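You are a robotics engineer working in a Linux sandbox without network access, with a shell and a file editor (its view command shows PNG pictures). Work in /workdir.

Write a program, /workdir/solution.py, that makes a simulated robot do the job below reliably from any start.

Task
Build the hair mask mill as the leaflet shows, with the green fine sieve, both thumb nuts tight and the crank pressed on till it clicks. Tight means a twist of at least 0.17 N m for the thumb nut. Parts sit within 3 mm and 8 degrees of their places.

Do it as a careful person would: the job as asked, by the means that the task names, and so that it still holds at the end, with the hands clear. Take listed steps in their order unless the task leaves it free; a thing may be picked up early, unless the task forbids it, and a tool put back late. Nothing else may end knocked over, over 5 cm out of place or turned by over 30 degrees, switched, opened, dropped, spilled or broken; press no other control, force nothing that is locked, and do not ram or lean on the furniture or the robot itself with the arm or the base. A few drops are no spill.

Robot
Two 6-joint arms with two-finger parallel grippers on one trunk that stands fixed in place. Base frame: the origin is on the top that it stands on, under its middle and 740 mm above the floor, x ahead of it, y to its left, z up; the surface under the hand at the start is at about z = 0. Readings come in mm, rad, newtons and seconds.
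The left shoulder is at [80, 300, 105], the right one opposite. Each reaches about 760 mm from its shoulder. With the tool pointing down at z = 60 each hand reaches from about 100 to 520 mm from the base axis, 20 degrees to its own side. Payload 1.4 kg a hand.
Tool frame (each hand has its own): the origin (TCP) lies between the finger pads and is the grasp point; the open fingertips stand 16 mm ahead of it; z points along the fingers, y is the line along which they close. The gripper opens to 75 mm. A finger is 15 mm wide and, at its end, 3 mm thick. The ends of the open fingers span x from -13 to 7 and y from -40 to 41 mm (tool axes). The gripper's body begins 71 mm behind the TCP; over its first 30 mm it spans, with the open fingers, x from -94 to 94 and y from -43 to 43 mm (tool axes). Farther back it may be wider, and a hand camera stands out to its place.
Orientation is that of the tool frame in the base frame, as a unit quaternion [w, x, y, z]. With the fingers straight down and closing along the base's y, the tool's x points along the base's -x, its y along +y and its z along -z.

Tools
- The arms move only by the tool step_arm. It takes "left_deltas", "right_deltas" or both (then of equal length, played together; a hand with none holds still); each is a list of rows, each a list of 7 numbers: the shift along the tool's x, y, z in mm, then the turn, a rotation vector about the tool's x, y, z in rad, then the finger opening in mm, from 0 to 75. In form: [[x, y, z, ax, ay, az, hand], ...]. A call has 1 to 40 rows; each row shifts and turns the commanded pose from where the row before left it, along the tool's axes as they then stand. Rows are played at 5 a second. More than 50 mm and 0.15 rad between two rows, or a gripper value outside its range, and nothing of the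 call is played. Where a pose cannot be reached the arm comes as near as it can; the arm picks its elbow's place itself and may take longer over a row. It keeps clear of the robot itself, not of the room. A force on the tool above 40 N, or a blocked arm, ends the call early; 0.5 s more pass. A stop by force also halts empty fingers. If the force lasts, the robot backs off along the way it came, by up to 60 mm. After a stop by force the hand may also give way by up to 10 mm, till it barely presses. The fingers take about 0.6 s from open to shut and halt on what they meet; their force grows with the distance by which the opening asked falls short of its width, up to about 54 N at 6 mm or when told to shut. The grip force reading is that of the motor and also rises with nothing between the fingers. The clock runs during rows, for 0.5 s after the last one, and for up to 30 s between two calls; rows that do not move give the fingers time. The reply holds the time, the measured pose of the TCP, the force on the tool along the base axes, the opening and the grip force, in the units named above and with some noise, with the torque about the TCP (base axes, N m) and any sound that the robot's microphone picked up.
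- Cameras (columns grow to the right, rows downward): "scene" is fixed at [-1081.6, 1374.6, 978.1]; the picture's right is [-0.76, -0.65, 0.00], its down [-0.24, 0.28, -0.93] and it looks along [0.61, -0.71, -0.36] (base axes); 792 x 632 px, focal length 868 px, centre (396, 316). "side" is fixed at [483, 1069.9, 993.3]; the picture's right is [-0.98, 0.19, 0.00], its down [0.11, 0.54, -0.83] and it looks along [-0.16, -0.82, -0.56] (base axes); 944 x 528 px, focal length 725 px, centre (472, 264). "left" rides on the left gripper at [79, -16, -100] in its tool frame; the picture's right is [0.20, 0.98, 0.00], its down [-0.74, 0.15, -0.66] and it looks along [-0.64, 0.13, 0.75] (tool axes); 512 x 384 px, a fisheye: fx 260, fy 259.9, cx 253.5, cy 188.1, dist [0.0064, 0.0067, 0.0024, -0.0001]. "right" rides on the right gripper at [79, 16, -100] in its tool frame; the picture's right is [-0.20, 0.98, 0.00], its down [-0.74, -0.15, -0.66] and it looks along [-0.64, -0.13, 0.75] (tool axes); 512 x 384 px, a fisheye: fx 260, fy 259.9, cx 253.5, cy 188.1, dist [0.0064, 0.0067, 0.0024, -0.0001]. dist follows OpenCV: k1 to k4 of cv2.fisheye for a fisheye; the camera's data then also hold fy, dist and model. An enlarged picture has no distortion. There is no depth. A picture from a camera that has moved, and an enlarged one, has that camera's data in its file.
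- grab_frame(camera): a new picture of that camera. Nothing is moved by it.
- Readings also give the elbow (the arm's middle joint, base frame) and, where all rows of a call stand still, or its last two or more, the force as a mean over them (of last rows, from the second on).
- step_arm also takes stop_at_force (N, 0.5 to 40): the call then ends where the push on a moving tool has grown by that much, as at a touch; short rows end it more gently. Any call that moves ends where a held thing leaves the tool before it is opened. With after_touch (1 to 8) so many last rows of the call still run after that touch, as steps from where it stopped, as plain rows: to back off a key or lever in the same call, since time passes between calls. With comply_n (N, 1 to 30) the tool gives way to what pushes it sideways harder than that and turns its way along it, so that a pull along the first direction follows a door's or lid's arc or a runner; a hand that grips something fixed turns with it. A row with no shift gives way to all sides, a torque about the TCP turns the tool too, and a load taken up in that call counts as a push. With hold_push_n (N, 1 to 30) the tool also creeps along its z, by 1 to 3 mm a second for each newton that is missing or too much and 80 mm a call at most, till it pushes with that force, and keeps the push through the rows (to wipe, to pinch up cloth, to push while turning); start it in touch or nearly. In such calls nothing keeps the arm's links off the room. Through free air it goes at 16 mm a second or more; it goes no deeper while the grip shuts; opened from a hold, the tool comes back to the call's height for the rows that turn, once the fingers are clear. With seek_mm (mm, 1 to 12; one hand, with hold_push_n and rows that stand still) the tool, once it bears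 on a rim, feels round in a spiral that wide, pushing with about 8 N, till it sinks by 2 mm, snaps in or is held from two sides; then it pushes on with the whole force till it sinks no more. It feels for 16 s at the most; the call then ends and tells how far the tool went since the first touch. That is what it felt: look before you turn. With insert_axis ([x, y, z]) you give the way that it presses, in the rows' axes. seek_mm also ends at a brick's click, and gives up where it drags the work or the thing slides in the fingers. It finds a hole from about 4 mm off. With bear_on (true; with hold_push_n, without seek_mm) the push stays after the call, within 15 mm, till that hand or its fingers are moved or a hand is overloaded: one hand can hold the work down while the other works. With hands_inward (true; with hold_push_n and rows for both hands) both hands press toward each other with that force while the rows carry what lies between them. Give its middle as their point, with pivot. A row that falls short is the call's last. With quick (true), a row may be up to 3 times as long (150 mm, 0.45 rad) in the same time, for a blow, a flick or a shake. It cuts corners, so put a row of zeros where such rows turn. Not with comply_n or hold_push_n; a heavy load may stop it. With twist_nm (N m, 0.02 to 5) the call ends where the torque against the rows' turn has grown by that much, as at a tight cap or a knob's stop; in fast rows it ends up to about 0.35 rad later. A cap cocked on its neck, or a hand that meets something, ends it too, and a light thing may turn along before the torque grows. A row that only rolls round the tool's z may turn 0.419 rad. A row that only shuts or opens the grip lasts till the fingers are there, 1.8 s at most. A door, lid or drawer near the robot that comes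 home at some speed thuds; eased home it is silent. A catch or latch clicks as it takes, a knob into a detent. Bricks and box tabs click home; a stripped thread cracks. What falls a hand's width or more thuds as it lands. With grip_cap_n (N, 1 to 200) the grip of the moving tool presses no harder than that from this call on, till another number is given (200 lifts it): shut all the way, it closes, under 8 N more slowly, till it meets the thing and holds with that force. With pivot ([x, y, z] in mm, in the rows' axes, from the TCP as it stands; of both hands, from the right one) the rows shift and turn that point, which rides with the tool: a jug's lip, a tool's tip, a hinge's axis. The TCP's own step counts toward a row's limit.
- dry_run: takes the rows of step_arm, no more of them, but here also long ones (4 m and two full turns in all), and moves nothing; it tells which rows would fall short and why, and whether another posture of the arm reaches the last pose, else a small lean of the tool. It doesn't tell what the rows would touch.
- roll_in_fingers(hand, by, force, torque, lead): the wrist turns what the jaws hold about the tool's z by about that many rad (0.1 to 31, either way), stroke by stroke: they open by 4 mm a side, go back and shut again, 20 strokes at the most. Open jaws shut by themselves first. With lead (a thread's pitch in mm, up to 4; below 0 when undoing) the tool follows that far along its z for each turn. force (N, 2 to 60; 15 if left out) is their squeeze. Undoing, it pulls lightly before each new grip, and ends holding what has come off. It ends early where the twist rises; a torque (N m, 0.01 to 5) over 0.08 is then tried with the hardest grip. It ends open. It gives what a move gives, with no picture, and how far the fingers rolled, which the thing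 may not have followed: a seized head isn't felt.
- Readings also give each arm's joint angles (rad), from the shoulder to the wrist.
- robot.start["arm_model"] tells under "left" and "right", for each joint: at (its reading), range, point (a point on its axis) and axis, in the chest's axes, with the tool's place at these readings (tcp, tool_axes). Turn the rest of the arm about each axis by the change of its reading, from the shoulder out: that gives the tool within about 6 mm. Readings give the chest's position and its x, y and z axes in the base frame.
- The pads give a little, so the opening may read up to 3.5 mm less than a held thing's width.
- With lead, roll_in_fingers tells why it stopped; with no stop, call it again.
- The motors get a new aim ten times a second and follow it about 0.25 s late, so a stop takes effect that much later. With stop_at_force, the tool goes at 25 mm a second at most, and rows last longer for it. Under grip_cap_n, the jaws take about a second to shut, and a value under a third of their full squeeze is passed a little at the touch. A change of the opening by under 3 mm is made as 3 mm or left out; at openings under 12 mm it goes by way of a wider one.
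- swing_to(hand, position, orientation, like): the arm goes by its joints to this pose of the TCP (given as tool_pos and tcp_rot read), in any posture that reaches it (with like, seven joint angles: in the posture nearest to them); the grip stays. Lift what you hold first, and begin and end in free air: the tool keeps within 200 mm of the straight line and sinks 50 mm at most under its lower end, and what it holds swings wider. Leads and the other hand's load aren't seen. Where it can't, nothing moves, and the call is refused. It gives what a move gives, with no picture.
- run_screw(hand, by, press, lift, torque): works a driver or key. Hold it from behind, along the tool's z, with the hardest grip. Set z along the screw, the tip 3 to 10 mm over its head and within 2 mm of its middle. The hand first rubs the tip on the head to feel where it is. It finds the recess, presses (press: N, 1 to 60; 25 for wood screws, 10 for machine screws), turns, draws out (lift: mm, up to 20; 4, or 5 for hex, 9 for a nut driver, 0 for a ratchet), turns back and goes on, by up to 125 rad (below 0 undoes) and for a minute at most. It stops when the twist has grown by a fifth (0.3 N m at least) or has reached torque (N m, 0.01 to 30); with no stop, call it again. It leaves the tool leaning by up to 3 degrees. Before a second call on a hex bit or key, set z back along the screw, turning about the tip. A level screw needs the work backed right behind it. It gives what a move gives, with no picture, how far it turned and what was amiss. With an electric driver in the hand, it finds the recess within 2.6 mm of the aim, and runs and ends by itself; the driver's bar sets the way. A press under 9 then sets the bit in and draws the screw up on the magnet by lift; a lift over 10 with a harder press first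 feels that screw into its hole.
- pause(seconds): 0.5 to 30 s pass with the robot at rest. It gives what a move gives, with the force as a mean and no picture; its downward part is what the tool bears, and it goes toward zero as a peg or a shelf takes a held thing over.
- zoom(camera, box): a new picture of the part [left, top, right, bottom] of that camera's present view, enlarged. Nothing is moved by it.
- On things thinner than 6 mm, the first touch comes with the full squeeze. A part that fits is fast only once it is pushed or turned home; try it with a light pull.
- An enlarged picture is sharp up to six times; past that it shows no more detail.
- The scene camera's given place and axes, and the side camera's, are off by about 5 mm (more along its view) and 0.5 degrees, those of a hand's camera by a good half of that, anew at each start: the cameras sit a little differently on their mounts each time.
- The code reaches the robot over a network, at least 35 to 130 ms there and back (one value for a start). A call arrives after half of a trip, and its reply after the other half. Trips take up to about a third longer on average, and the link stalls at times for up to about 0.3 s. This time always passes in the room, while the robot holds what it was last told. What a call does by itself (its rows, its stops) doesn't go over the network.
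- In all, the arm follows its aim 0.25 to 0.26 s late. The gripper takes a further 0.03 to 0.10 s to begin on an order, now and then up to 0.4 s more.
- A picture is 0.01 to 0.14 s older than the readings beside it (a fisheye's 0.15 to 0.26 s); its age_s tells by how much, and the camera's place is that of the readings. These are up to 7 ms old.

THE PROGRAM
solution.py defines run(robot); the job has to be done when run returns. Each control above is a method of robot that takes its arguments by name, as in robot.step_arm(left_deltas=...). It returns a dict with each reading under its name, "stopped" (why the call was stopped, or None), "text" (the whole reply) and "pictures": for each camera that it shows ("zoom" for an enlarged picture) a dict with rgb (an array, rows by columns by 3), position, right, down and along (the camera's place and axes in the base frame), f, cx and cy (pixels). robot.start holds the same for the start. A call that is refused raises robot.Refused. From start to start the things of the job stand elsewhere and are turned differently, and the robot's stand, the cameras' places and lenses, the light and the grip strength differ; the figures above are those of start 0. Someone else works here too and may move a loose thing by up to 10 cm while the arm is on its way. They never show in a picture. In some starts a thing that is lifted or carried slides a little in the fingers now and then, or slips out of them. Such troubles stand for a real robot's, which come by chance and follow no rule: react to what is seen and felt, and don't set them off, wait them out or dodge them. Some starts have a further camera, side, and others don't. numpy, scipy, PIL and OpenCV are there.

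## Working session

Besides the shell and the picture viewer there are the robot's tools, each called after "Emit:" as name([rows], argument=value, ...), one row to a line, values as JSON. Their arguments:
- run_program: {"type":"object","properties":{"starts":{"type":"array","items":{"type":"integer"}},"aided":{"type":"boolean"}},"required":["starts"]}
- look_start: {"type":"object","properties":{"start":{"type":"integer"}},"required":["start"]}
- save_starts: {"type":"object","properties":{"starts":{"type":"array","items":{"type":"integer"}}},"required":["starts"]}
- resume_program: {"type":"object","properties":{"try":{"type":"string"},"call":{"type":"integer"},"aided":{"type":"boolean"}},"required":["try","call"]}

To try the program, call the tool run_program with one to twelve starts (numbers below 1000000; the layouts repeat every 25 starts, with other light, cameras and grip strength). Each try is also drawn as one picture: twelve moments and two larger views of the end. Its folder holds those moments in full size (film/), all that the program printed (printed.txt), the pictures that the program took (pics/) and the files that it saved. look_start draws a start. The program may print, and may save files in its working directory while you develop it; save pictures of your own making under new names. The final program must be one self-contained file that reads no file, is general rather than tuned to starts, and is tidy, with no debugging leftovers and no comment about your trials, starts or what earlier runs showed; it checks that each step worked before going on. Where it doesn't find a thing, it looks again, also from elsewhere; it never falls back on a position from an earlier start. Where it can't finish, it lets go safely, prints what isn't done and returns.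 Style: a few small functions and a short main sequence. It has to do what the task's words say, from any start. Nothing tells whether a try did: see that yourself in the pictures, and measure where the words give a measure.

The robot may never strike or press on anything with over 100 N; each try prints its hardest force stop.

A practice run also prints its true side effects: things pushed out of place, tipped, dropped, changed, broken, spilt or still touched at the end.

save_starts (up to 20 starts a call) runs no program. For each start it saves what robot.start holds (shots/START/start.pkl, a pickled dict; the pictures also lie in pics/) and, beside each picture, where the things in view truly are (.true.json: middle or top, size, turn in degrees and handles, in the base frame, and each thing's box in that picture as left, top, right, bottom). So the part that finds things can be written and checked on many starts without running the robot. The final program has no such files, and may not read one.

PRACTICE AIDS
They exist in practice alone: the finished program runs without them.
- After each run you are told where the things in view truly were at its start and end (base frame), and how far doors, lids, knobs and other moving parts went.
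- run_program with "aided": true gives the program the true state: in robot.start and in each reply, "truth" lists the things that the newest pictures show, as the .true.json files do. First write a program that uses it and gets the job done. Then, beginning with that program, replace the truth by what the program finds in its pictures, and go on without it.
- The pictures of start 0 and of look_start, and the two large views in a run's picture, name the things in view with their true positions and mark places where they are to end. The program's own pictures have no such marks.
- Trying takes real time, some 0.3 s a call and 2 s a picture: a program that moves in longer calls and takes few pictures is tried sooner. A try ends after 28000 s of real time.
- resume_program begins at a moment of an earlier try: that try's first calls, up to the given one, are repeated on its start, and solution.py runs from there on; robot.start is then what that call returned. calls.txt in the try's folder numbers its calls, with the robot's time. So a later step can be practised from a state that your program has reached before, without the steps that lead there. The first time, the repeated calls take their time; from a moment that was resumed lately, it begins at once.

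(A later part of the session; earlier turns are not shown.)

View /workdir/pics/a.png

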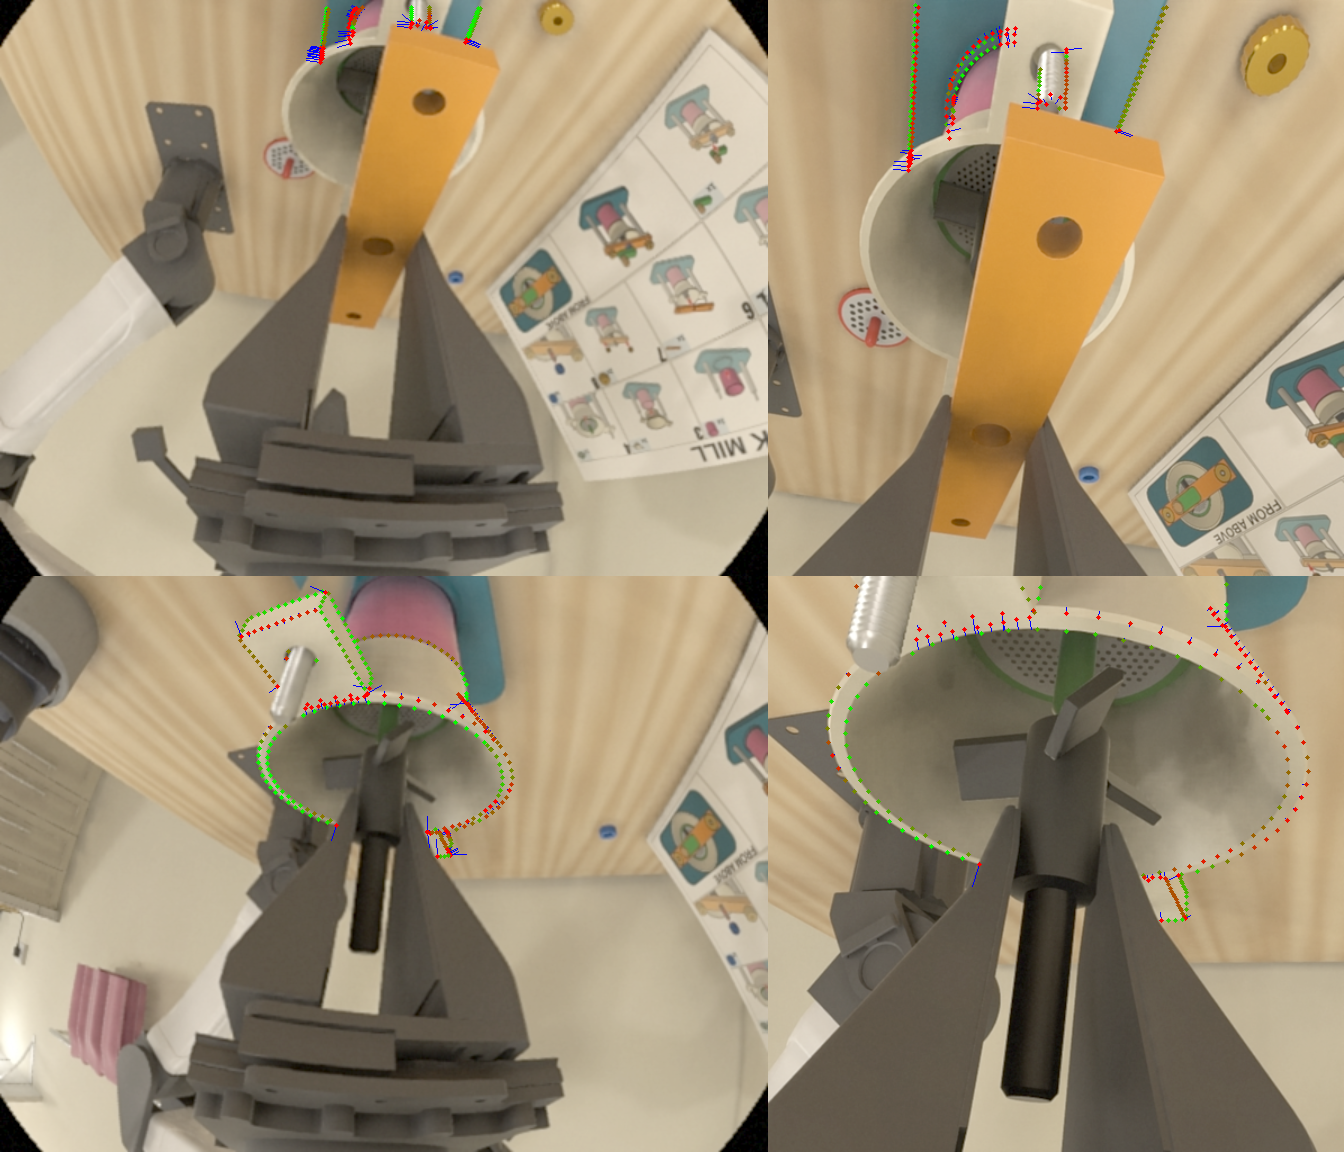

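```bash
cd /workdir && ls && wc -l src/*.py && cat src/1_geometry.py src/2_shapes.py
```

```text
__pycache__
a.txt
an1.py
b.txt
bak
base.py
c2.pkl
c2.py
c3.py
c_finger.py
c_parts.py
cal.py
calib.py
cfg.json
col.py
d1.py
d2.py
d3.py
d4.py
d5.py
dev.py
e1.py
e2.py
e3.py
ed.py
geo.py
harness.py
kin.py
lay.py
mont.py
o1.py
o2.py
o3.py
o4.py
o5.py
o6.py
off.py
ov.py
p1.py
p2.py
p3.py
p4.py
pics
rig.py
rp.py
runs
sc22.pkl
shots
solution.py
src
standfits.pkl
start0
sv11.pkl
sv12.pkl
sv14.pkl
sv21.pkl
sv22.pkl
sv3.pkl
sv5.pkl
sv9.pkl
svy.py
svy2.py
t1.py
t2.py
t3.py
t4.py
t5.py
vis.py
  190 src/1_geometry.py
   99 src/2_shapes.py
  132 src/3_camera.py
   47 src/4_filter.py
  215 src/5_arm.py
  219 src/6_scene.py
  157 src/7_planning.py
  235 src/8_skills.py
   32 src/9_main.py
 1326 total
"""Build the hair mask mill with two soft arms, guided by the hand cameras.

Lengths are in mm and angles in rad. A pose is a 4 x 4 matrix.
"""
import functools
import itertools
from dataclasses import dataclass

import cv2
import numpy as np
from scipy.linalg import block_diag
from scipy.ndimage import binary_erosion
from scipy.spatial import ConvexHull, cKDTree
from scipy.spatial.transform import Rotation

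DEG = np.pi / 180
norm = np.linalg.norm


class Trouble(Exception):
    """A step did not work out."""


# ---------------------------------------------------------------- poses

def shift(x=0.0, y=0.0, z=0.0):
    T = np.eye(4)
    T[:3, 3] = x, y, z
    return T


def turn(axis, angle):
    i, j = {"x": (1, 2), "y": (2, 0), "z": (0, 1)}[axis]
    T = np.eye(4)
    T[i, i] = T[j, j] = np.cos(angle)
    T[j, i] = np.sin(angle)
    T[i, j] = -T[j, i]
    return T


def twist(v):
    """The pose of a shift and a rotation vector."""
    T = shift(*v[:3])
    T[:3, :3] = cv2.Rodrigues(np.array(v[3:], float))[0]
    return T


def untwist(T):
    return np.r_[T[:3, 3], Rotation.from_matrix(T[:3, :3]).as_rotvec()]


def about(point, T):
    """A motion T carried out about a point."""
    return shift(*point) @ T @ shift(*-np.array(point))


def inv(T):
    out = np.eye(4)
    out[:3, :3] = T[:3, :3].T
    out[:3, 3] = -T[:3, 3] @ T[:3, :3]
    return out


def apply(T, points):
    return np.asarray(points, float) @ T[:3, :3].T + T[:3, 3]


def unit(v):
    return v / (norm(v, axis=-1, keepdims=True) + 1e-12)


def slopes(function, x, step=1e-5):
    """The Jacobian of a function at x."""
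    y = function(x)
    return np.stack([(function(x + d) - y) / step for d in np.eye(len(x)) * step], -1)


# ---------------------------------------------------------------- shapes
# An edge sample is a row: point, tangent, the normals of its two faces, and whether it is a crease.

class Lathe:
    """A profile of (r, z) corners swept round a point or round a core rectangle."""

    def __init__(self, profile, at=np.eye(4), core=(0, 0), hole=False):
        self.profile, self.core = np.array(profile, float), np.array(core, float)
        self.at, self.hole = at, hole
        self.low = self.profile[:, 1].min()
        cells = np.round((self.profile - [0, self.low]) * 10 + [0, 1]).astype(np.int32)
        self.section = cv2.fillPoly(np.zeros(cells.max(0)[::-1] + 2, np.uint8), [cells], 1)

    def holds(self, points):
        X = apply(inv(self.at), points)
        r = norm(np.maximum(abs(X[:, :2]) - self.core, 0), axis=1)
        rows, columns = self.section.shape
        return self.section[np.clip((X[:, 2] - self.low) * 10 + 1.5, 0, rows - 1).astype(int),
                            np.minimum(r * 10 + .5, columns - 1).astype(int)] > 0

    def ring(self, angles):
        out = np.c_[np.cos(angles), np.sin(angles), 0 * angles]
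        return np.sign(out) * [*self.core, 0], out

    def edges(self):
        up, rows = np.array([0, 0, 1.]), []
        runs = np.roll(self.profile, -1, 0) - self.profile
        faces = unit(runs[:, ::-1] * [1, -1])

        def normal(k, out):
            return out * faces[k, 0] + up * faces[k, 1]

        for k, ((r, z), (dr, dz)) in enumerate(zip(self.profile, runs)):
            if r > 0:
                centre, out = self.ring(midpoints(4 * np.clip(int(r * .8), 1, 16)) * 2 * np.pi)
                for axis, sign in itertools.product((0, 1), (1, -1)):
                    along = np.outer(midpoints(self.core[axis]) * 2 - 1, np.eye(3)[axis] * self.core[axis])
                    side = np.eye(3)[1 - axis] * sign
                    centre = np.r_[centre, along + side * self.core[1 - axis]]
                    out = np.r_[out, along * 0 + side]
                rows.append(np.c_[centre + out * r + up * z, np.cross(up, out), normal(k - 1, out),
                                  normal(k, out), np.full(len(out), faces[k - 1] @ faces[k] < .75)])
            if abs(faces[k, 0]) > .3 and 2 * r + dr > 0:
                angles = midpoints(48) * 2 * np.pi
                centre, out = self.ring(angles)
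                before, after = (normal(k, self.ring(angles + d)[1]) for d in (-np.pi / 48, np.pi / 48))
                for t in midpoints(np.hypot(dr, dz) / 2):
                    rows.append(np.c_[centre + out * (r + t * dr) + up * (z + t * dz),
                                      unit(out * dr + up * dz), before, after, np.zeros(48)])
        E, R = np.concatenate(rows), self.at[:3, :3]
        N = -R if self.hole else R
        return np.c_[apply(self.at, E[:, :3]), E[:, 3:6] @ R.T, E[:, 6:9] @ N.T, E[:, 9:12] @ N.T, E[:, 12]]


class Block:
    """The convex hull of some corners."""
    hole = False

    def __init__(self, corners):
        self.hull = ConvexHull(corners)

    def holds(self, points):
        planes = self.hull.equations
        return (points @ planes[:, :3].T + planes[:, 3] < 0).all(1)

    def edges(self):
        hull, rows = self.hull, []
        for f, g in ((f, g) for f, others in enumerate(hull.neighbors) for g in others if f < g):
            m, n = hull.equations[[f, g], :3]
            if m @ n < .97:
                a, b = hull.points[np.intersect1d(hull.simplices[f], hull.simplices[g])]
                rows += [np.r_[a + t * (b - a), unit(b - a), m, n, m @ n < .75] for t in midpoints(norm(b - a) / 2)]
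        return np.array(rows)


class Shape:
    """Solids and holes, laid over one another in turn."""

    def __init__(self, tinted, *others):
        self.solids = [*tinted, *others]
        self.edges = np.concatenate([solid.edges() for solid in self.solids])
        patch = np.concatenate([solid.edges()[:, :3] for solid in tinted])
        self.patch = patch[ConvexHull(patch).vertices]
        self.points = self.edges[:, :3]
        self.low, self.high = self.points.min(0), self.points.max(0)
        self.middle = self.points.mean(0)
        self.radius = norm(self.points - self.middle, axis=1).max()

    def holds(self, points):
        near = ((points > self.low - .5) & (points < self.high + .5)).all(-1)
        X = points[near]
        inside = np.zeros(len(X), bool)
        for solid in self.solids:
            inside = inside & ~solid.holds(X) if solid.hole else inside | solid.holds(X)
        near[near] = inside
        return near


def midpoints(count):
    count = int(np.ceil(count))
    return (np.arange(count) + .5) / max(count, 1)


def tube(outer, z0, z1, inner=0):
    return [(inner, z0), (outer, z0), (outer, z1), (inner, z1)]


def pin(r, z0, z1, chamfer):
    return [(0, z0), (r, z0), (r, z1 - chamfer), (r - chamfer, z1), (0, z1)]


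def box(xs, ys, zs):
    return list(itertools.product(xs, ys, zs))
# ---------------------------------------------------------------- the kit and the gripper
# A part's origin is the middle of its underside. The first solids of a shape have the part's own colour.

POST_X, STUD_TOP, FINGERTIP = 60, 140, 15
POST = [(0, 14.5), (6.95, 14.5), (6.95, 112.2), *pin(2.93, 112.2, STUD_TOP, 1)[1:]]
STAND = Shape([Lathe([(0, 3.5), (18.2, 3.5), (18.2, 13.3), (17, 14.5), (0, 14.5)], core=(61.5, 27.4))],
              Lathe(tube(29.9, 14.5, 19.3, 27.4)), Lathe(POST, shift(-POST_X)), Lathe(POST, shift(POST_X)))
CUP = Shape([Lathe([(0, 0), (25, 0), (29, 58), (26.85, 58), (23, 3), (0, 3)])])
HOPPER = Shape([Lathe([(21.9, 0), (30, 0), (30, 16), (45, 46), (41.8, 46), (26.9, 16), (26.9, 3), (21.9, 3)]),
                *(Block(box((43 * s, 72 * s), (-11, 11), (38, 46))) for s in (1, -1))],
               *(Lathe(tube(3.63, 38, 46), shift(x), hole=True) for x in (-POST_X, POST_X)))
SIEVE = Shape([Lathe(tube(26, 0, 3, 23.5)), Lathe(pin(3.8, 3, 26, 1.35))], Lathe(tube(23.5, 0, 2.7)))
PADDLE = Shape([Lathe(tube(8, 0, 35)), Lathe(pin(4.6, 35, 72, 1.3)),
                *(Block(apply(turn("z", a * DEG) @ shift(z=5.8) @ turn("x", 53 * DEG),
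                              box((6, 23.4), (-6.2, 6.2), (-1.3, 1.3)))) for a in (0, 120, 240))])
BAR = Shape([Block(box((-73, 73), (-12, 12), (0, 10)))],
            *(Lathe(tube(r, 0, 10), shift(x), hole=True) for x, r in ((-POST_X, 3.6), (0, 5.5), (POST_X, 3.6))))
NUT = Shape([Lathe([(3.5, 0), (7, 0), (7, 3), (11.2, 3), (11.2, 13), (10.7, 14), (3.5, 14)])])
RING = Shape([Lathe([(5.5, 0), (10.25, 0), (10.25, 8.4), (9.65, 9), (6.3, 9), (5.5, 8.2)])])
CRANK = Shape([Block([(x + r * np.cos(a), s * (9.4 - r + r * np.sin(a)), z) for s in (1, -1) for z in (0, 13.8)
                      for x, r, first in ((37, 9, 0), (-6.8, 3.2, 90))
                      for a in np.linspace(first, first + 90, 5) * DEG])],
              Lathe([(0, 14.8), (7.55, 14.8), (10.1, 19.8), (10.1, 33), (7.55, 38), (0, 38)], shift(36.2)))
BODY = Shape([Block(box((-92, 10), (-50, 50), (-95, -58)))])


def finger_blocks(side, opening):
    tip, knee, root = (box((back, 7), side * (opening / 2 + np.array(thickness)), [z]) for back, thickness, z in
                       ((-5.7, (.25, 2.9), FINGERTIP), (-25.8, (.25, 7.5), -11.6), (-71, (4.7, 25), -54.1)))
    return [Block(tip + knee), Block(knee + root)]


@functools.cache
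def fingers(opening):
    return Shape(finger_blocks(1, opening) + finger_blocks(-1, opening))


@dataclass(eq=False)
class Grip:
    """The tool's pose in a part's frame, the width it holds, the width it opens to and how awkward it is."""
    tool: np.ndarray
    width: float
    opening: float
    cost: float
    tilt: np.ndarray = None  # for a grip that only turns a part up: how far short of upright it sets it down


def grips(x, low, width, headings, cost=0., leans=(0, 10, 20, 30, -15)):
    """Grips from above with the fingertips down to a height; the tool leans about the line it closes along."""
    return [Grip(shift(x, 0, low + 4 * np.cos(lean) + 6 * abs(np.sin(lean))) @ turn("z", heading * DEG)
                 @ turn("y", np.pi - lean) @ shift(z=4 - FINGERTIP), width, min(width + 18, 75), cost + 2 * lean ** 2)
            for heading in headings for lean in np.array(leans) * DEG]


def knob_grips():
    """Grips that turn the crank from its side nearly upright, so that it drops onto its underside."""
    return [Grip(shift(36.2, 0, 27) @ turn("x", side * slant * DEG) @ turn("z", heading * DEG) @ turn("y", np.pi)
                 @ shift(z=5 - FINGERTIP), 20.2, 38, 0., about((0, 9.4 * side, 0), turn("x", -side * 15 * DEG)))
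            for side in (1, -1) for heading in (90, -90) for slant in (50, 57, 64)]


UPRIGHT = (np.eye(4),)


@dataclass(eq=False)
class Kind:
    """A sort of part: how it looks, how it is held and where it goes on the stand."""
    name: str
    shape: Shape
    tint: callable          # about 1 for its colour, from a pixel's warmth, rosiness and lightness
    folds: int              # how many turns about its z look the same; 0 if all do
    grips: list = ()
    seats: list = ()        # its places in the stand's frame
    mouths: tuple = ()      # at what heights above its seat it has to be lined up, with which part and how closely
    rests: tuple = UPRIGHT  # the ways it may lie on the table
    squeeze: float = 35


THUMB_NUT = Kind("thumb nut", NUT, lambda warm, rosy, light: warm / .8, 0, grips(0, 3, 22.4, [0]),
                 [shift(-POST_X, 0, 130), shift(POST_X, 0, 130)], [(10, "stand", .5)])
KIT = [
    Kind("stand", STAND, lambda warm, rosy, light: -warm / 1.25, 2),
    Kind("cup", CUP, lambda warm, rosy, light: rosy / .9, 0, grips(0, 45, 57.5, [0]),
         [shift(z=14.5)], [(4.8, "stand", 1)], squeeze=20),
    Kind("hopper", HOPPER, lambda warm, rosy, light: (.3 - warm) / .42 * (light > -.9) * (warm > -.9), 2,
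         grips(-62, 36, 22, [0]) + grips(-62, 36, 22, [180], 3), [shift(z=74)], [(28, "stand", .6)]),
    Kind("fine sieve", SIEVE, lambda warm, rosy, light: -rosy / .4, 0, grips(0, 12, 7.6, [0]),
         [shift(z=77)], [(13, "hopper", 1.2)]),
    Kind("paddle", PADDLE, lambda warm, rosy, light: -light / .9, 3, grips(0, 21, 16, range(0, 120, 15)),
         [shift(z=80) @ turn("z", -90 * DEG)], [(23, "fine sieve", .6)]),
    Kind("bridge bar", BAR, lambda warm, rosy, light: warm / .9, 2, grips(0, 1.8, 24, [0]),
         [shift(z=120)], [(32, "paddle", .8), (20, "stand", .8)]),
    THUMB_NUT,
    THUMB_NUT,
    Kind("spacer ring", RING, lambda warm, rosy, light: -warm / 1.1 * (rosy < .4), 0, grips(0, 1.8, 20.5, [0]),
         [shift(z=130)], [(22, "paddle", .7)]),
    Kind("crank", CRANK, lambda warm, rosy, light: -rosy / .9, 1, grips(2, 2.5, 18.8, [0, 180]) + knob_grips(),
         [shift(z=139)], [(13, "paddle", .5)], (*UPRIGHT, *(shift(z=9.7) @ turn("x", s * 90 * DEG) for s in (1, -1)))),
]
```

```bash
cd /workdir && cat src/3_camera.py src/4_filter.py src/5_arm.py
```

```text
# ---------------------------------------------------------------- pictures

COMPASS = np.c_[np.cos(midpoints(16) * 2 * np.pi), np.sin(midpoints(16) * 2 * np.pi)]


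class Picture:
    """A plain (fisheye) or enlarged (pinhole) picture of a hand camera."""

    def __init__(self, data, arm):
        self.rgb, self.arm, self.q, self.width = data["rgb"], arm, arm.q, arm.width
        self.size = np.array(self.rgb.shape[1::-1])
        self.focal = np.array([data["f"], data.get("fy", data["f"])])
        self.centre = np.array([data["cx"], data["cy"]]) - .5
        self.lens = np.r_[data["dist"][::-1], 1] if "dist" in data else None

    def project(self, X):
        if self.lens is None:
            scale = 1 / np.maximum(X[..., 2], 1e-3)
        else:
            r = np.hypot(X[..., 0], X[..., 1]) + 1e-9
            angle = np.arctan2(r, X[..., 2])
            scale = angle * np.polyval(self.lens, angle ** 2) / r
        return X[..., :2] * scale[..., None] * self.focal + self.centre

    def ray(self, pixel):
        x = (pixel - self.centre) / self.focal
        if self.lens is None:
            return unit(np.r_[x, 1])
        angle = norm(x)
        for _ in range(6):
            angle = norm(x) / np.polyval(self.lens, angle ** 2)
        return np.r_[unit(x) * np.sin(angle), np.cos(angle)]

    def shows(self, X, border=4):
        u = self.project(X)
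        return (u > border).all(-1) & (u < self.size - border).all(-1) & (X[..., 2] > .5 * norm(X, axis=-1))

    def smooth(self):
        """The picture with less grain and stronger colours."""
        image = cv2.GaussianBlur(self.rgb.astype(np.float32), (0, 0), 1.0)
        return 2 * image - image.mean(2, keepdims=True)

    def colours(self):
        """How warm, how rosy and how light each pixel is; all are 0 for the table's wood."""
        red, green, blue = np.log(cv2.GaussianBlur(self.rgb / self.arm.wood, (0, 0), .7) + .04).transpose(2, 0, 1)
        return 1.3 * red + green - 2.3 * blue, 2.3 * red - 3.6 * green + 1.3 * blue, (red + green + blue) / 3

    def wood(self, least):
        """Where the table shows. Glare makes it look less warm, nearly like the walls."""
        warm, rosy, light = self.colours
        return (cv2.GaussianBlur(warm, (0, 0), 1.5) > least) & (warm < .65) & (abs(rosy) < .3) & (light > -.8)

    def edge_peaks(self, pixels, normals, reach):
        """Strength (0 to 1) and place of the edges that cross each normal."""
        steps, image = np.arange(-reach - 2, reach + 3.), self.smooth
        line = pixels[:, None] + normals[:, None] * steps[:, None]
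        beside = (normals[:, ::-1] * [1, -1])[:, None]
        a, b, c = (cv2.remap(image, (line + k * beside).astype(np.float32), None, cv2.INTER_LINEAR,
                             borderMode=cv2.BORDER_REPLICATE) for k in (-1.5, 0, 1.5))
        colour, askew = (a + b + c) / 3, norm(c - a, axis=2)[:, 2:-2] / 3
        slope = norm(colour[:, 2:] - colour[:, :-2], axis=2) / 2
        a, b, c = slope[:, :-2], slope[:, 1:-1], slope[:, 2:]
        peak = (b > a) & (b >= c) & (askew < .6 * b)
        faint = .05 * (colour[:, 2:-2].mean(2) + 25)
        return peak * b ** 2 / (b ** 2 + faint ** 2), steps[2:-2] + peak * .5 * (a - c) / np.minimum(a - 2 * b + c, -1e-9)


def visible_edges(shape, T, screens):
    """The edge samples that a camera at the origin sees of a shape at T, past the (shape, pose) screens."""
    E = shape.edges
    sight = unit(inv(T)[:3, 3] - E[:, :3])
    a, b = (sight * E[:, 6:9]).sum(1), (sight * E[:, 9:12]).sum(1)
    facing = (a * b <= 0) | ((E[:, 12] > 0) & (a > 0) & (b > 0))
    E, sight = E[facing], sight[facing]
    steps = np.r_[.7, 1.3, np.arange(2, 20.), np.arange(20, 80, 1.7), np.linspace(80, norm(apply(T, shape.middle)), 40)]
    rays = (E[:, :3] + .3 * unit(E[:, 6:9] + E[:, 9:12]))[:, None] + sight[:, None] * steps[:, None]
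    hidden = shape.holds(rays).any(1)
    for screen, pose in screens:
        hidden[~hidden] = screen.holds(apply(inv(pose) @ T, rays[~hidden])).any(1)
    return E[~hidden]


class Outline:
    """The edges found in one picture near those of a shape."""

    def __init__(self, picture, edges, T, reach):
        self.picture, self.points = picture, edges[:, :3]
        X = apply(T, self.points)
        self.pixels = picture.project(X)
        along = picture.project(X + edges[:, 3:6] @ T[:3, :3].T * .1) - self.pixels
        self.normals = unit(along[:, ::-1] * [1, -1])
        self.scale = picture.focal[0] / norm(X, axis=1)
        self.strength, self.place = picture.edge_peaks(self.pixels, self.normals, int(2 * reach * self.scale.max()) + 3)

    def offsets(self, T):
        return ((self.picture.project(apply(T, self.points)) - self.pixels) * self.normals).sum(1)

    def match(self, T, reach):
        """For each sample: how well it lies on an edge, the miss in pixels, and the miss's weight."""
        spread = np.maximum(.6 * reach * self.scale, .9)
        miss = self.place - self.offsets(T)[:, None]
        merit = self.strength * np.exp(-.5 * (miss / spread[:, None]) ** 2)
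        best = np.arange(len(miss)), merit.argmax(1)
        return merit[best], miss[best], merit[best] / np.maximum(spread, .25 * self.scale) ** 2 / max(4, len(miss) / 30)


@dataclass
class Fit:
    """A pose, how well it lies on the edges (0 to 1), and their hold on it and their pull."""
    pose: np.ndarray
    score: float = 0.
    information: np.ndarray = None
    pull: np.ndarray = None


def fit_edges(pictures, shape, T, prior, stiffness, screens, reach):
    """Refine a shape's pose T in the camera's frame; a spring ties it to the prior pose."""
    for span in (reach, reach / 2, min(reach / 3, .8), .5):
        edges = visible_edges(shape, T, screens)
        shown = [(picture, edges[picture.shows(apply(T, edges[:, :3]))]) for picture in pictures]
        outlines = [Outline(picture, part, T, span) for picture, part in shown if len(part) > 5]
        if not outlines:
            return Fit(T)
        J = np.concatenate([slopes(lambda v: o.offsets(T @ twist(v)), np.zeros(6)) for o in outlines])
        for k in range(5):
            merit, miss, weight = np.concatenate([o.match(T, span * .85 ** k) for o in outlines], axis=1)
            information = J.T @ (J * weight[:, None])
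            pull = J.T @ (weight * miss) - stiffness @ untwist(inv(prior) @ T)
            T = T @ twist(np.linalg.solve(stiffness + information, pull))
    return Fit(T, merit.sum() / (len(merit) + 5), information, stiffness @ untwist(inv(prior) @ T))
# ---------------------------------------------------------------- estimation

def spread(*sigmas):
    """Standard deviations of a pose, given in mm and degrees."""
    return np.array(sigmas) * [1, 1, 1, DEG, DEG, DEG]


class Filter:
    """A Kalman filter over corrections x to the arms' readings and to the poses of the parts."""

    def __init__(self):
        self.x, self.P = np.zeros(0), np.zeros((0, 0))

    def add(self, sigmas):
        self.x, self.P = np.r_[self.x, 0 * sigmas], block_diag(self.P, np.diag(sigmas ** 2))
        return np.arange(len(self.x))[-len(sigmas):]

    def loosen(self, slots, sigmas):
        self.P[slots, slots] += sigmas ** 2

    def fade(self, slots, keep, sigmas):
        """Keep a share of what is known and draw the rest anew."""
        self.x[slots] *= keep
        self.P[slots] *= keep
        self.P[:, slots] *= keep
        self.loosen(slots, sigmas * np.sqrt(1 - keep ** 2))

    def predict(self, model, slots, x):
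        """A pose that depends on some slots of x, and its Jacobian."""
        T, pick = model(x), np.eye(len(x))[slots]
        return T, slopes(lambda v: untwist(inv(T) @ model(x + v @ pick)), np.zeros(len(slots))) @ pick

    def update(self, model, slots, fit, noise):
        """Take in what the edges in a picture say about a pose."""
        x = self.x
        for _ in range(3):
            T, J = self.predict(model, slots, x)
            gain = self.P @ J.T @ np.linalg.inv(np.eye(6) + fit.information @ (J @ self.P @ J.T + noise))
            x, last = self.x + gain @ (fit.pull - fit.information @ (untwist(inv(fit.pose) @ T) + J @ (self.x - x))), x
            if norm((J @ (x - last))[3:]) < .5 * DEG:
                break
        P = self.P - gain @ fit.information @ J @ self.P
        self.x, self.P = x, (P + P.T) / 2

    def insist(self, model, slots, sigmas):
        """Take in that a pose is about the identity."""
        self.update(model, slots, Fit(np.eye(4), 1., np.diag(sigmas ** -2), np.zeros(6)), np.zeros((6, 6)))
# ---------------------------------------------------------------- arms
# Joints: azimuth, shoulder, elbow, wrist pitch, wrist side and roll.

LIMITS = np.array([[-2.58, -1.536, .035, -1.536, -1.535, -2.059], [2.58, 2.059, 3.054, 1.536, 1.535, 2.059]])
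FLANGE = turn("y", np.pi / 2) @ shift(44, 0, 166.3)
FRICTION = np.array([.42, 1.1, 1.05, .87, .8, .75]) * DEG
JOINT_ERROR = np.array([1, 1, 1, 3, 2, 2.5]) * DEG
JOINT_PLAY = np.array([.15, .2, .2, .2, .15, .15]) * DEG
BASE_ERROR = spread(8, 4, 4, .4, .6, .5)
MOUNT_ERROR = spread(1.8, 1.8, 4, .25, .25, .25)
SUBSETS = np.array(list(itertools.product((0, 1), repeat=6))[1:])


def links(side, q):
    """The frames of the upper arm, the forearm, the wrist and the tool."""
    upper = shift(60, 300 * side, 105) @ turn("z", q[0]) @ shift(20) @ turn("y", q[1])
    fore = upper @ shift(z=264) @ turn("y", q[2] - np.pi / 2)
    wrist = fore @ shift(245, 0, 60) @ turn("y", q[3])
    return upper, fore, wrist, wrist @ shift(74) @ turn("z", q[4]) @ turn("x", q[5]) @ FLANGE


def joints(side, tool):
    """The joint angles that put the tool at a pose, or None."""
    flange = tool @ inv(FLANGE)
    x, y, z = flange[:3, 3] - [60, 300 * side, 105]
    azimuth = np.arctan2(y, x)
    M = turn("z", -azimuth) @ flange
    pitch = np.arctan2(-M[2, 0], M[0, 0])
    r, z = np.hypot(x, y) - 20 - 74 * np.cos(pitch), z + 74 * np.sin(pitch)
    forearm = np.hypot(245, 60)
    cosine = (r * r + z * z - 264 ** 2 - forearm ** 2) / (2 * 264 * forearm)
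    if abs(cosine) > 1:
        return None
    bend = np.arccos(cosine)
    shoulder = np.arctan2(r, z) - np.arctan2(forearm * np.sin(bend), 264 + forearm * cosine)
    elbow = bend + np.arctan2(60, 245)
    return np.array([azimuth, shoulder, elbow, pitch - shoulder - elbow + np.pi / 2,
                     np.arcsin(np.clip(M[1, 0], -1, 1)), np.arctan2(-M[1, 2], M[1, 1])])


def leeway(q):
    """How far the joints are from their nearest limit."""
    return -1. if q is None else min((q - LIMITS[0]).min(), (LIMITS[1] - q).min())


def between(a, b, step):
    """Evenly spaced joint angles after a, up to b."""
    count = max(1, int(np.ceil(norm(b - a) / step)))
    return [a + (b - a) * k / count for k in range(1, count + 1)]


class Arm:
    """One arm as its motors see it, with a joint servo that works against the friction."""

    def __init__(self, robot, name, side, belief):
        self.robot, self.name, self.side, self.belief = robot, name, side, belief
        self.errors = np.array([belief.add(e) for e in (JOINT_ERROR, JOINT_PLAY, BASE_ERROR, MOUNT_ERROR)])
        self.slots, self.seen_at = self.errors.ravel(), np.zeros(6)
        self.lag, self.kick = np.array([-FRICTION, FRICTION]), np.full((2, 6), .15 * DEG)
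        self.read(robot.start)
        self.opening = min(self.width, 75.)
        start = robot.start["pictures"][name]
        camera = shift(*start["position"])
        camera[:3, :3] = Rotation.from_matrix(np.c_[start["right"], start["down"], start["along"]]).as_matrix()
        self.mount, self.lens = inv(self.tool(self.q)) @ camera, Picture(start, self)
        self.aim_at(self.q)

    def tool(self, q):
        """Where the motors believe the tool to be."""
        return links(self.side, q)[3]

    def base(self, x):
        return about((60, 300 * self.side, 0), twist(x[self.errors[2]]))

    def frames(self, x, q):
        """Where the links truly are at these readings."""
        return self.base(x) @ links(self.side, q + x[self.errors[0]] + x[self.errors[1]])

    def pose(self, x=None, q=None):
        return self.frames(self.belief.x if x is None else x, self.q if q is None else q)[3]

    def camera(self, x, q=None):
        return self.pose(x, q) @ self.mount @ twist(x[self.errors[3]])

    def reading(self, tool):
        """The readings at which the tool truly has a pose, or None."""
        x = self.belief.x
        q = joints(self.side, inv(self.base(x)) @ tool)
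        return None if q is None else q - x[self.errors[0]] - x[self.errors[1]]

    def reach(self, tool):
        """Like reading, but the tool leans outward where the wrist cannot bend enough."""
        for _ in range(8):
            q = self.reading(tool)
            if q is None or q[3] < LIMITS[1, 3] - 1.5 * DEG:
                break
            lean = turn("z", q[0])[:3, 1] * (LIMITS[1, 3] - 2 * DEG - q[3]) * .6
            tool = about(tool[:3, 3], twist([0, 0, 0, *lean])) @ tool
        return q if leeway(q) > 0 else None

    def drift(self, q):
        """What is known of the joints' play fades as they move."""
        self.belief.fade(self.errors[1], np.exp(-np.sqrt(norm(q - self.seen_at)) * 1.5), JOINT_PLAY)
        self.seen_at = q

    def read(self, reply):
        """Take the joint angles from the readings; the tool's position is the finest of them."""
        T = shift(*reply[self.name + "_tool_pos"])
        T[:3, :3] = Rotation.from_quat(np.roll(reply[self.name + "_tcp_rot"], -1)).as_matrix()
        a = np.array(reply[self.name + "_joint angles"])[[0, 1, 3, 4, 5, 6]]
        q = (a - [0, 0, 0, 0, np.pi / 2, 0]) * [-self.side, 1, 1, 1, self.side, -self.side]
        weight = np.array([1, 1, 1, .01, .01, .01]) ** -1. * 10
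        J = slopes(lambda v: untwist(inv(T) @ self.tool(v)) * weight, q)
        self.q = q - np.linalg.solve(J.T @ J + 1e6 * np.eye(6), J.T @ (untwist(inv(T) @ self.tool(q)) * weight))
        self.width, self.text = reply[self.name + "_gripper_width"], reply["text"]
        self.drift(self.q)

    def aim_at(self, q):
        """Give the motors an absolute aim close to where they are; rows only count from the last aim."""
        self.aim = np.clip(q, LIMITS[0] + DEG, LIMITS[1] - DEG)
        T = self.tool(self.aim)
        self.read(self.robot.swing_to(hand=self.name, position=T[:3, 3].tolist(),
                                      orientation=np.roll(Rotation.from_matrix(T[:3, :3]).as_quat(), 1).tolist()))

    def send(self, aims, opening=None, **options):
        """Play joint aims, one to a row."""
        self.opening = self.opening if opening is None else float(np.clip(opening, 0, 75))
        rows = []
        for aim in np.clip(aims, LIMITS[0] + .2 * DEG, LIMITS[1] - .2 * DEG):
            row = untwist(inv(self.tool(self.aim)) @ self.tool(aim))
            for q in between(self.aim, aim, norm(aim - self.aim) / max(norm(row[:3]) / 45, norm(row[3:]) / .14, .5) + 1e-9):
                rows.append([*untwist(inv(self.tool(self.aim)) @ self.tool(q)).tolist(), self.opening])
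                self.aim = q
        for k in range(0, len(rows), 40):
            reply = self.robot.step_arm(**{self.name + "_deltas": rows[k:k + 40]}, **options)
            self.read(reply)
            if reply["stopped"] or "out of reach" in reply["text"]:
                self.aim_at(self.q)
                raise Trouble(f"the {self.name} arm was stopped: {reply['stopped'] or 'out of reach'}")

    def lead(self, motion, least=.1 * DEG):
        """How far the aim has to be ahead of each joint for a motion; the middle of its play for none."""
        return np.where(motion > least, self.lag[1], np.where(motion < -least, self.lag[0], self.lag.mean(0)))

    def follow(self, corners, opening=None, speed=.13, learn=True):
        """Move through a list of joint angles, ease off at the end, and learn how far each joint trails."""
        if any(q is None for q in corners):
            raise Trouble(f"the {self.name} arm cannot reach that far")
        corners = np.array([self.q, *corners])
        marks = np.r_[0, np.cumsum(norm(np.diff(corners, axis=0), axis=1))]
        left = [0., .012]
        while left[-1] < marks[-1]:
            left.append(left[-1] + min(speed, .012 + .6 * left[-1]))
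        path = np.array([np.interp(marks[-1] - np.array(left[::-1]), marks, column) for column in corners.T]).T
        heading, aims = np.zeros(6), []
        for k in range(1, len(path)):
            ahead = path[min(k + 2, len(path) - 1)] - path[k - 1]
            heading = np.where(abs(ahead) > .1 * DEG, ahead, heading)
            aims.append(path[k] + self.lead(heading))
        self.send(aims + aims[-1:], opening)
        if learn:
            short = np.clip(path[-1] - self.q, -.5 * DEG, .5 * DEG) * (heading != 0)
            self.lag += np.where([heading < 0, heading > 0], .5, .2) * short

    def glide(self, *tools, **options):
        """Move the tool slowly along straight lines."""
        path = []
        for a, b in zip((self.pose(), *tools), tools):
            step = untwist(inv(a) @ b)
            count = int(max(norm(step[:3]) / 12, norm(step[3:]) / .1)) + 1
            path += [self.reach(a @ twist(step * k / count)) for k in range(1, count + 1)]
        self.follow(path, **{"speed": .05, **options})

    def nudge(self, step):
        """Move some joints a little with a short pulse; the friction then holds them."""
        goal, ways = self.q + step, np.array([step < 0, step > 0])
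        pulse = goal + self.lead(step, 0) + np.sign(step) * (self.kick * ways).sum(0)
        self.send([pulse, pulse, goal + self.lag.mean(0)])
        self.kick += ways * .6 * np.clip(np.sign(step) * (goal - self.q), -.4 * DEG, .4 * DEG)

    def error(self, q, goal, nose, weights):
        """How far a point that rides with the tool, and the tool's turn, are from where a goal pose has them."""
        T = self.pose(None, q)
        return np.r_[apply(T - goal, nose), untwist(T @ inv(goal))[3:]] * weights

    def miss(self, *target):
        return norm(self.error(self.q, *target))

    def settle(self, goal, nose, weights, tolerance):
        """Nudge the joints towards a goal pose, as few at a time as will do, since each one scatters."""
        for _ in range(16):
            miss = self.error(self.q, goal, nose, weights)
            if norm(miss) < tolerance:
                break
            J = slopes(lambda q: self.error(q, goal, nose, weights), self.q)
            steps = [-np.linalg.solve(M.T @ M + 400 * np.eye(6), M.T @ miss) for M in J * SUBSETS[:, None]]
            self.nudge(min(steps, key=lambda step: norm(miss + J @ step) ** 2 + norm(J * (step != 0) * .12 * DEG) ** 2
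                           + 1e3 * (leeway(self.q + step) < min(DEG, leeway(self.q)))))

    def grip(self, opening, **options):
        """Move the fingers while the joints stay where they are."""
        self.send([self.q + self.lag.mean(0)], None)
        self.send([self.aim] * 3, opening, **options)

    def picture(self, points=None):
        """A plain picture, or an enlarged one round some points."""
        if points is None:
            return Picture(self.robot.grab_frame(camera=self.name)["pictures"][self.name], self)
        pixels = self.lens.project(apply(inv(self.camera(self.belief.x)), points))
        half = np.clip(np.ptp(pixels, axis=0).max() / 2 + 14, 44, 150)
        centre = np.clip((pixels.min(0) + pixels.max(0)) / 2, half, self.lens.size - half)
        return self.zoom(np.r_[centre - half, centre + half])

    def zoom(self, frame):
        return Picture(self.robot.zoom(camera=self.name, box=[int(v) for v in frame])["pictures"]["zoom"], self)
```

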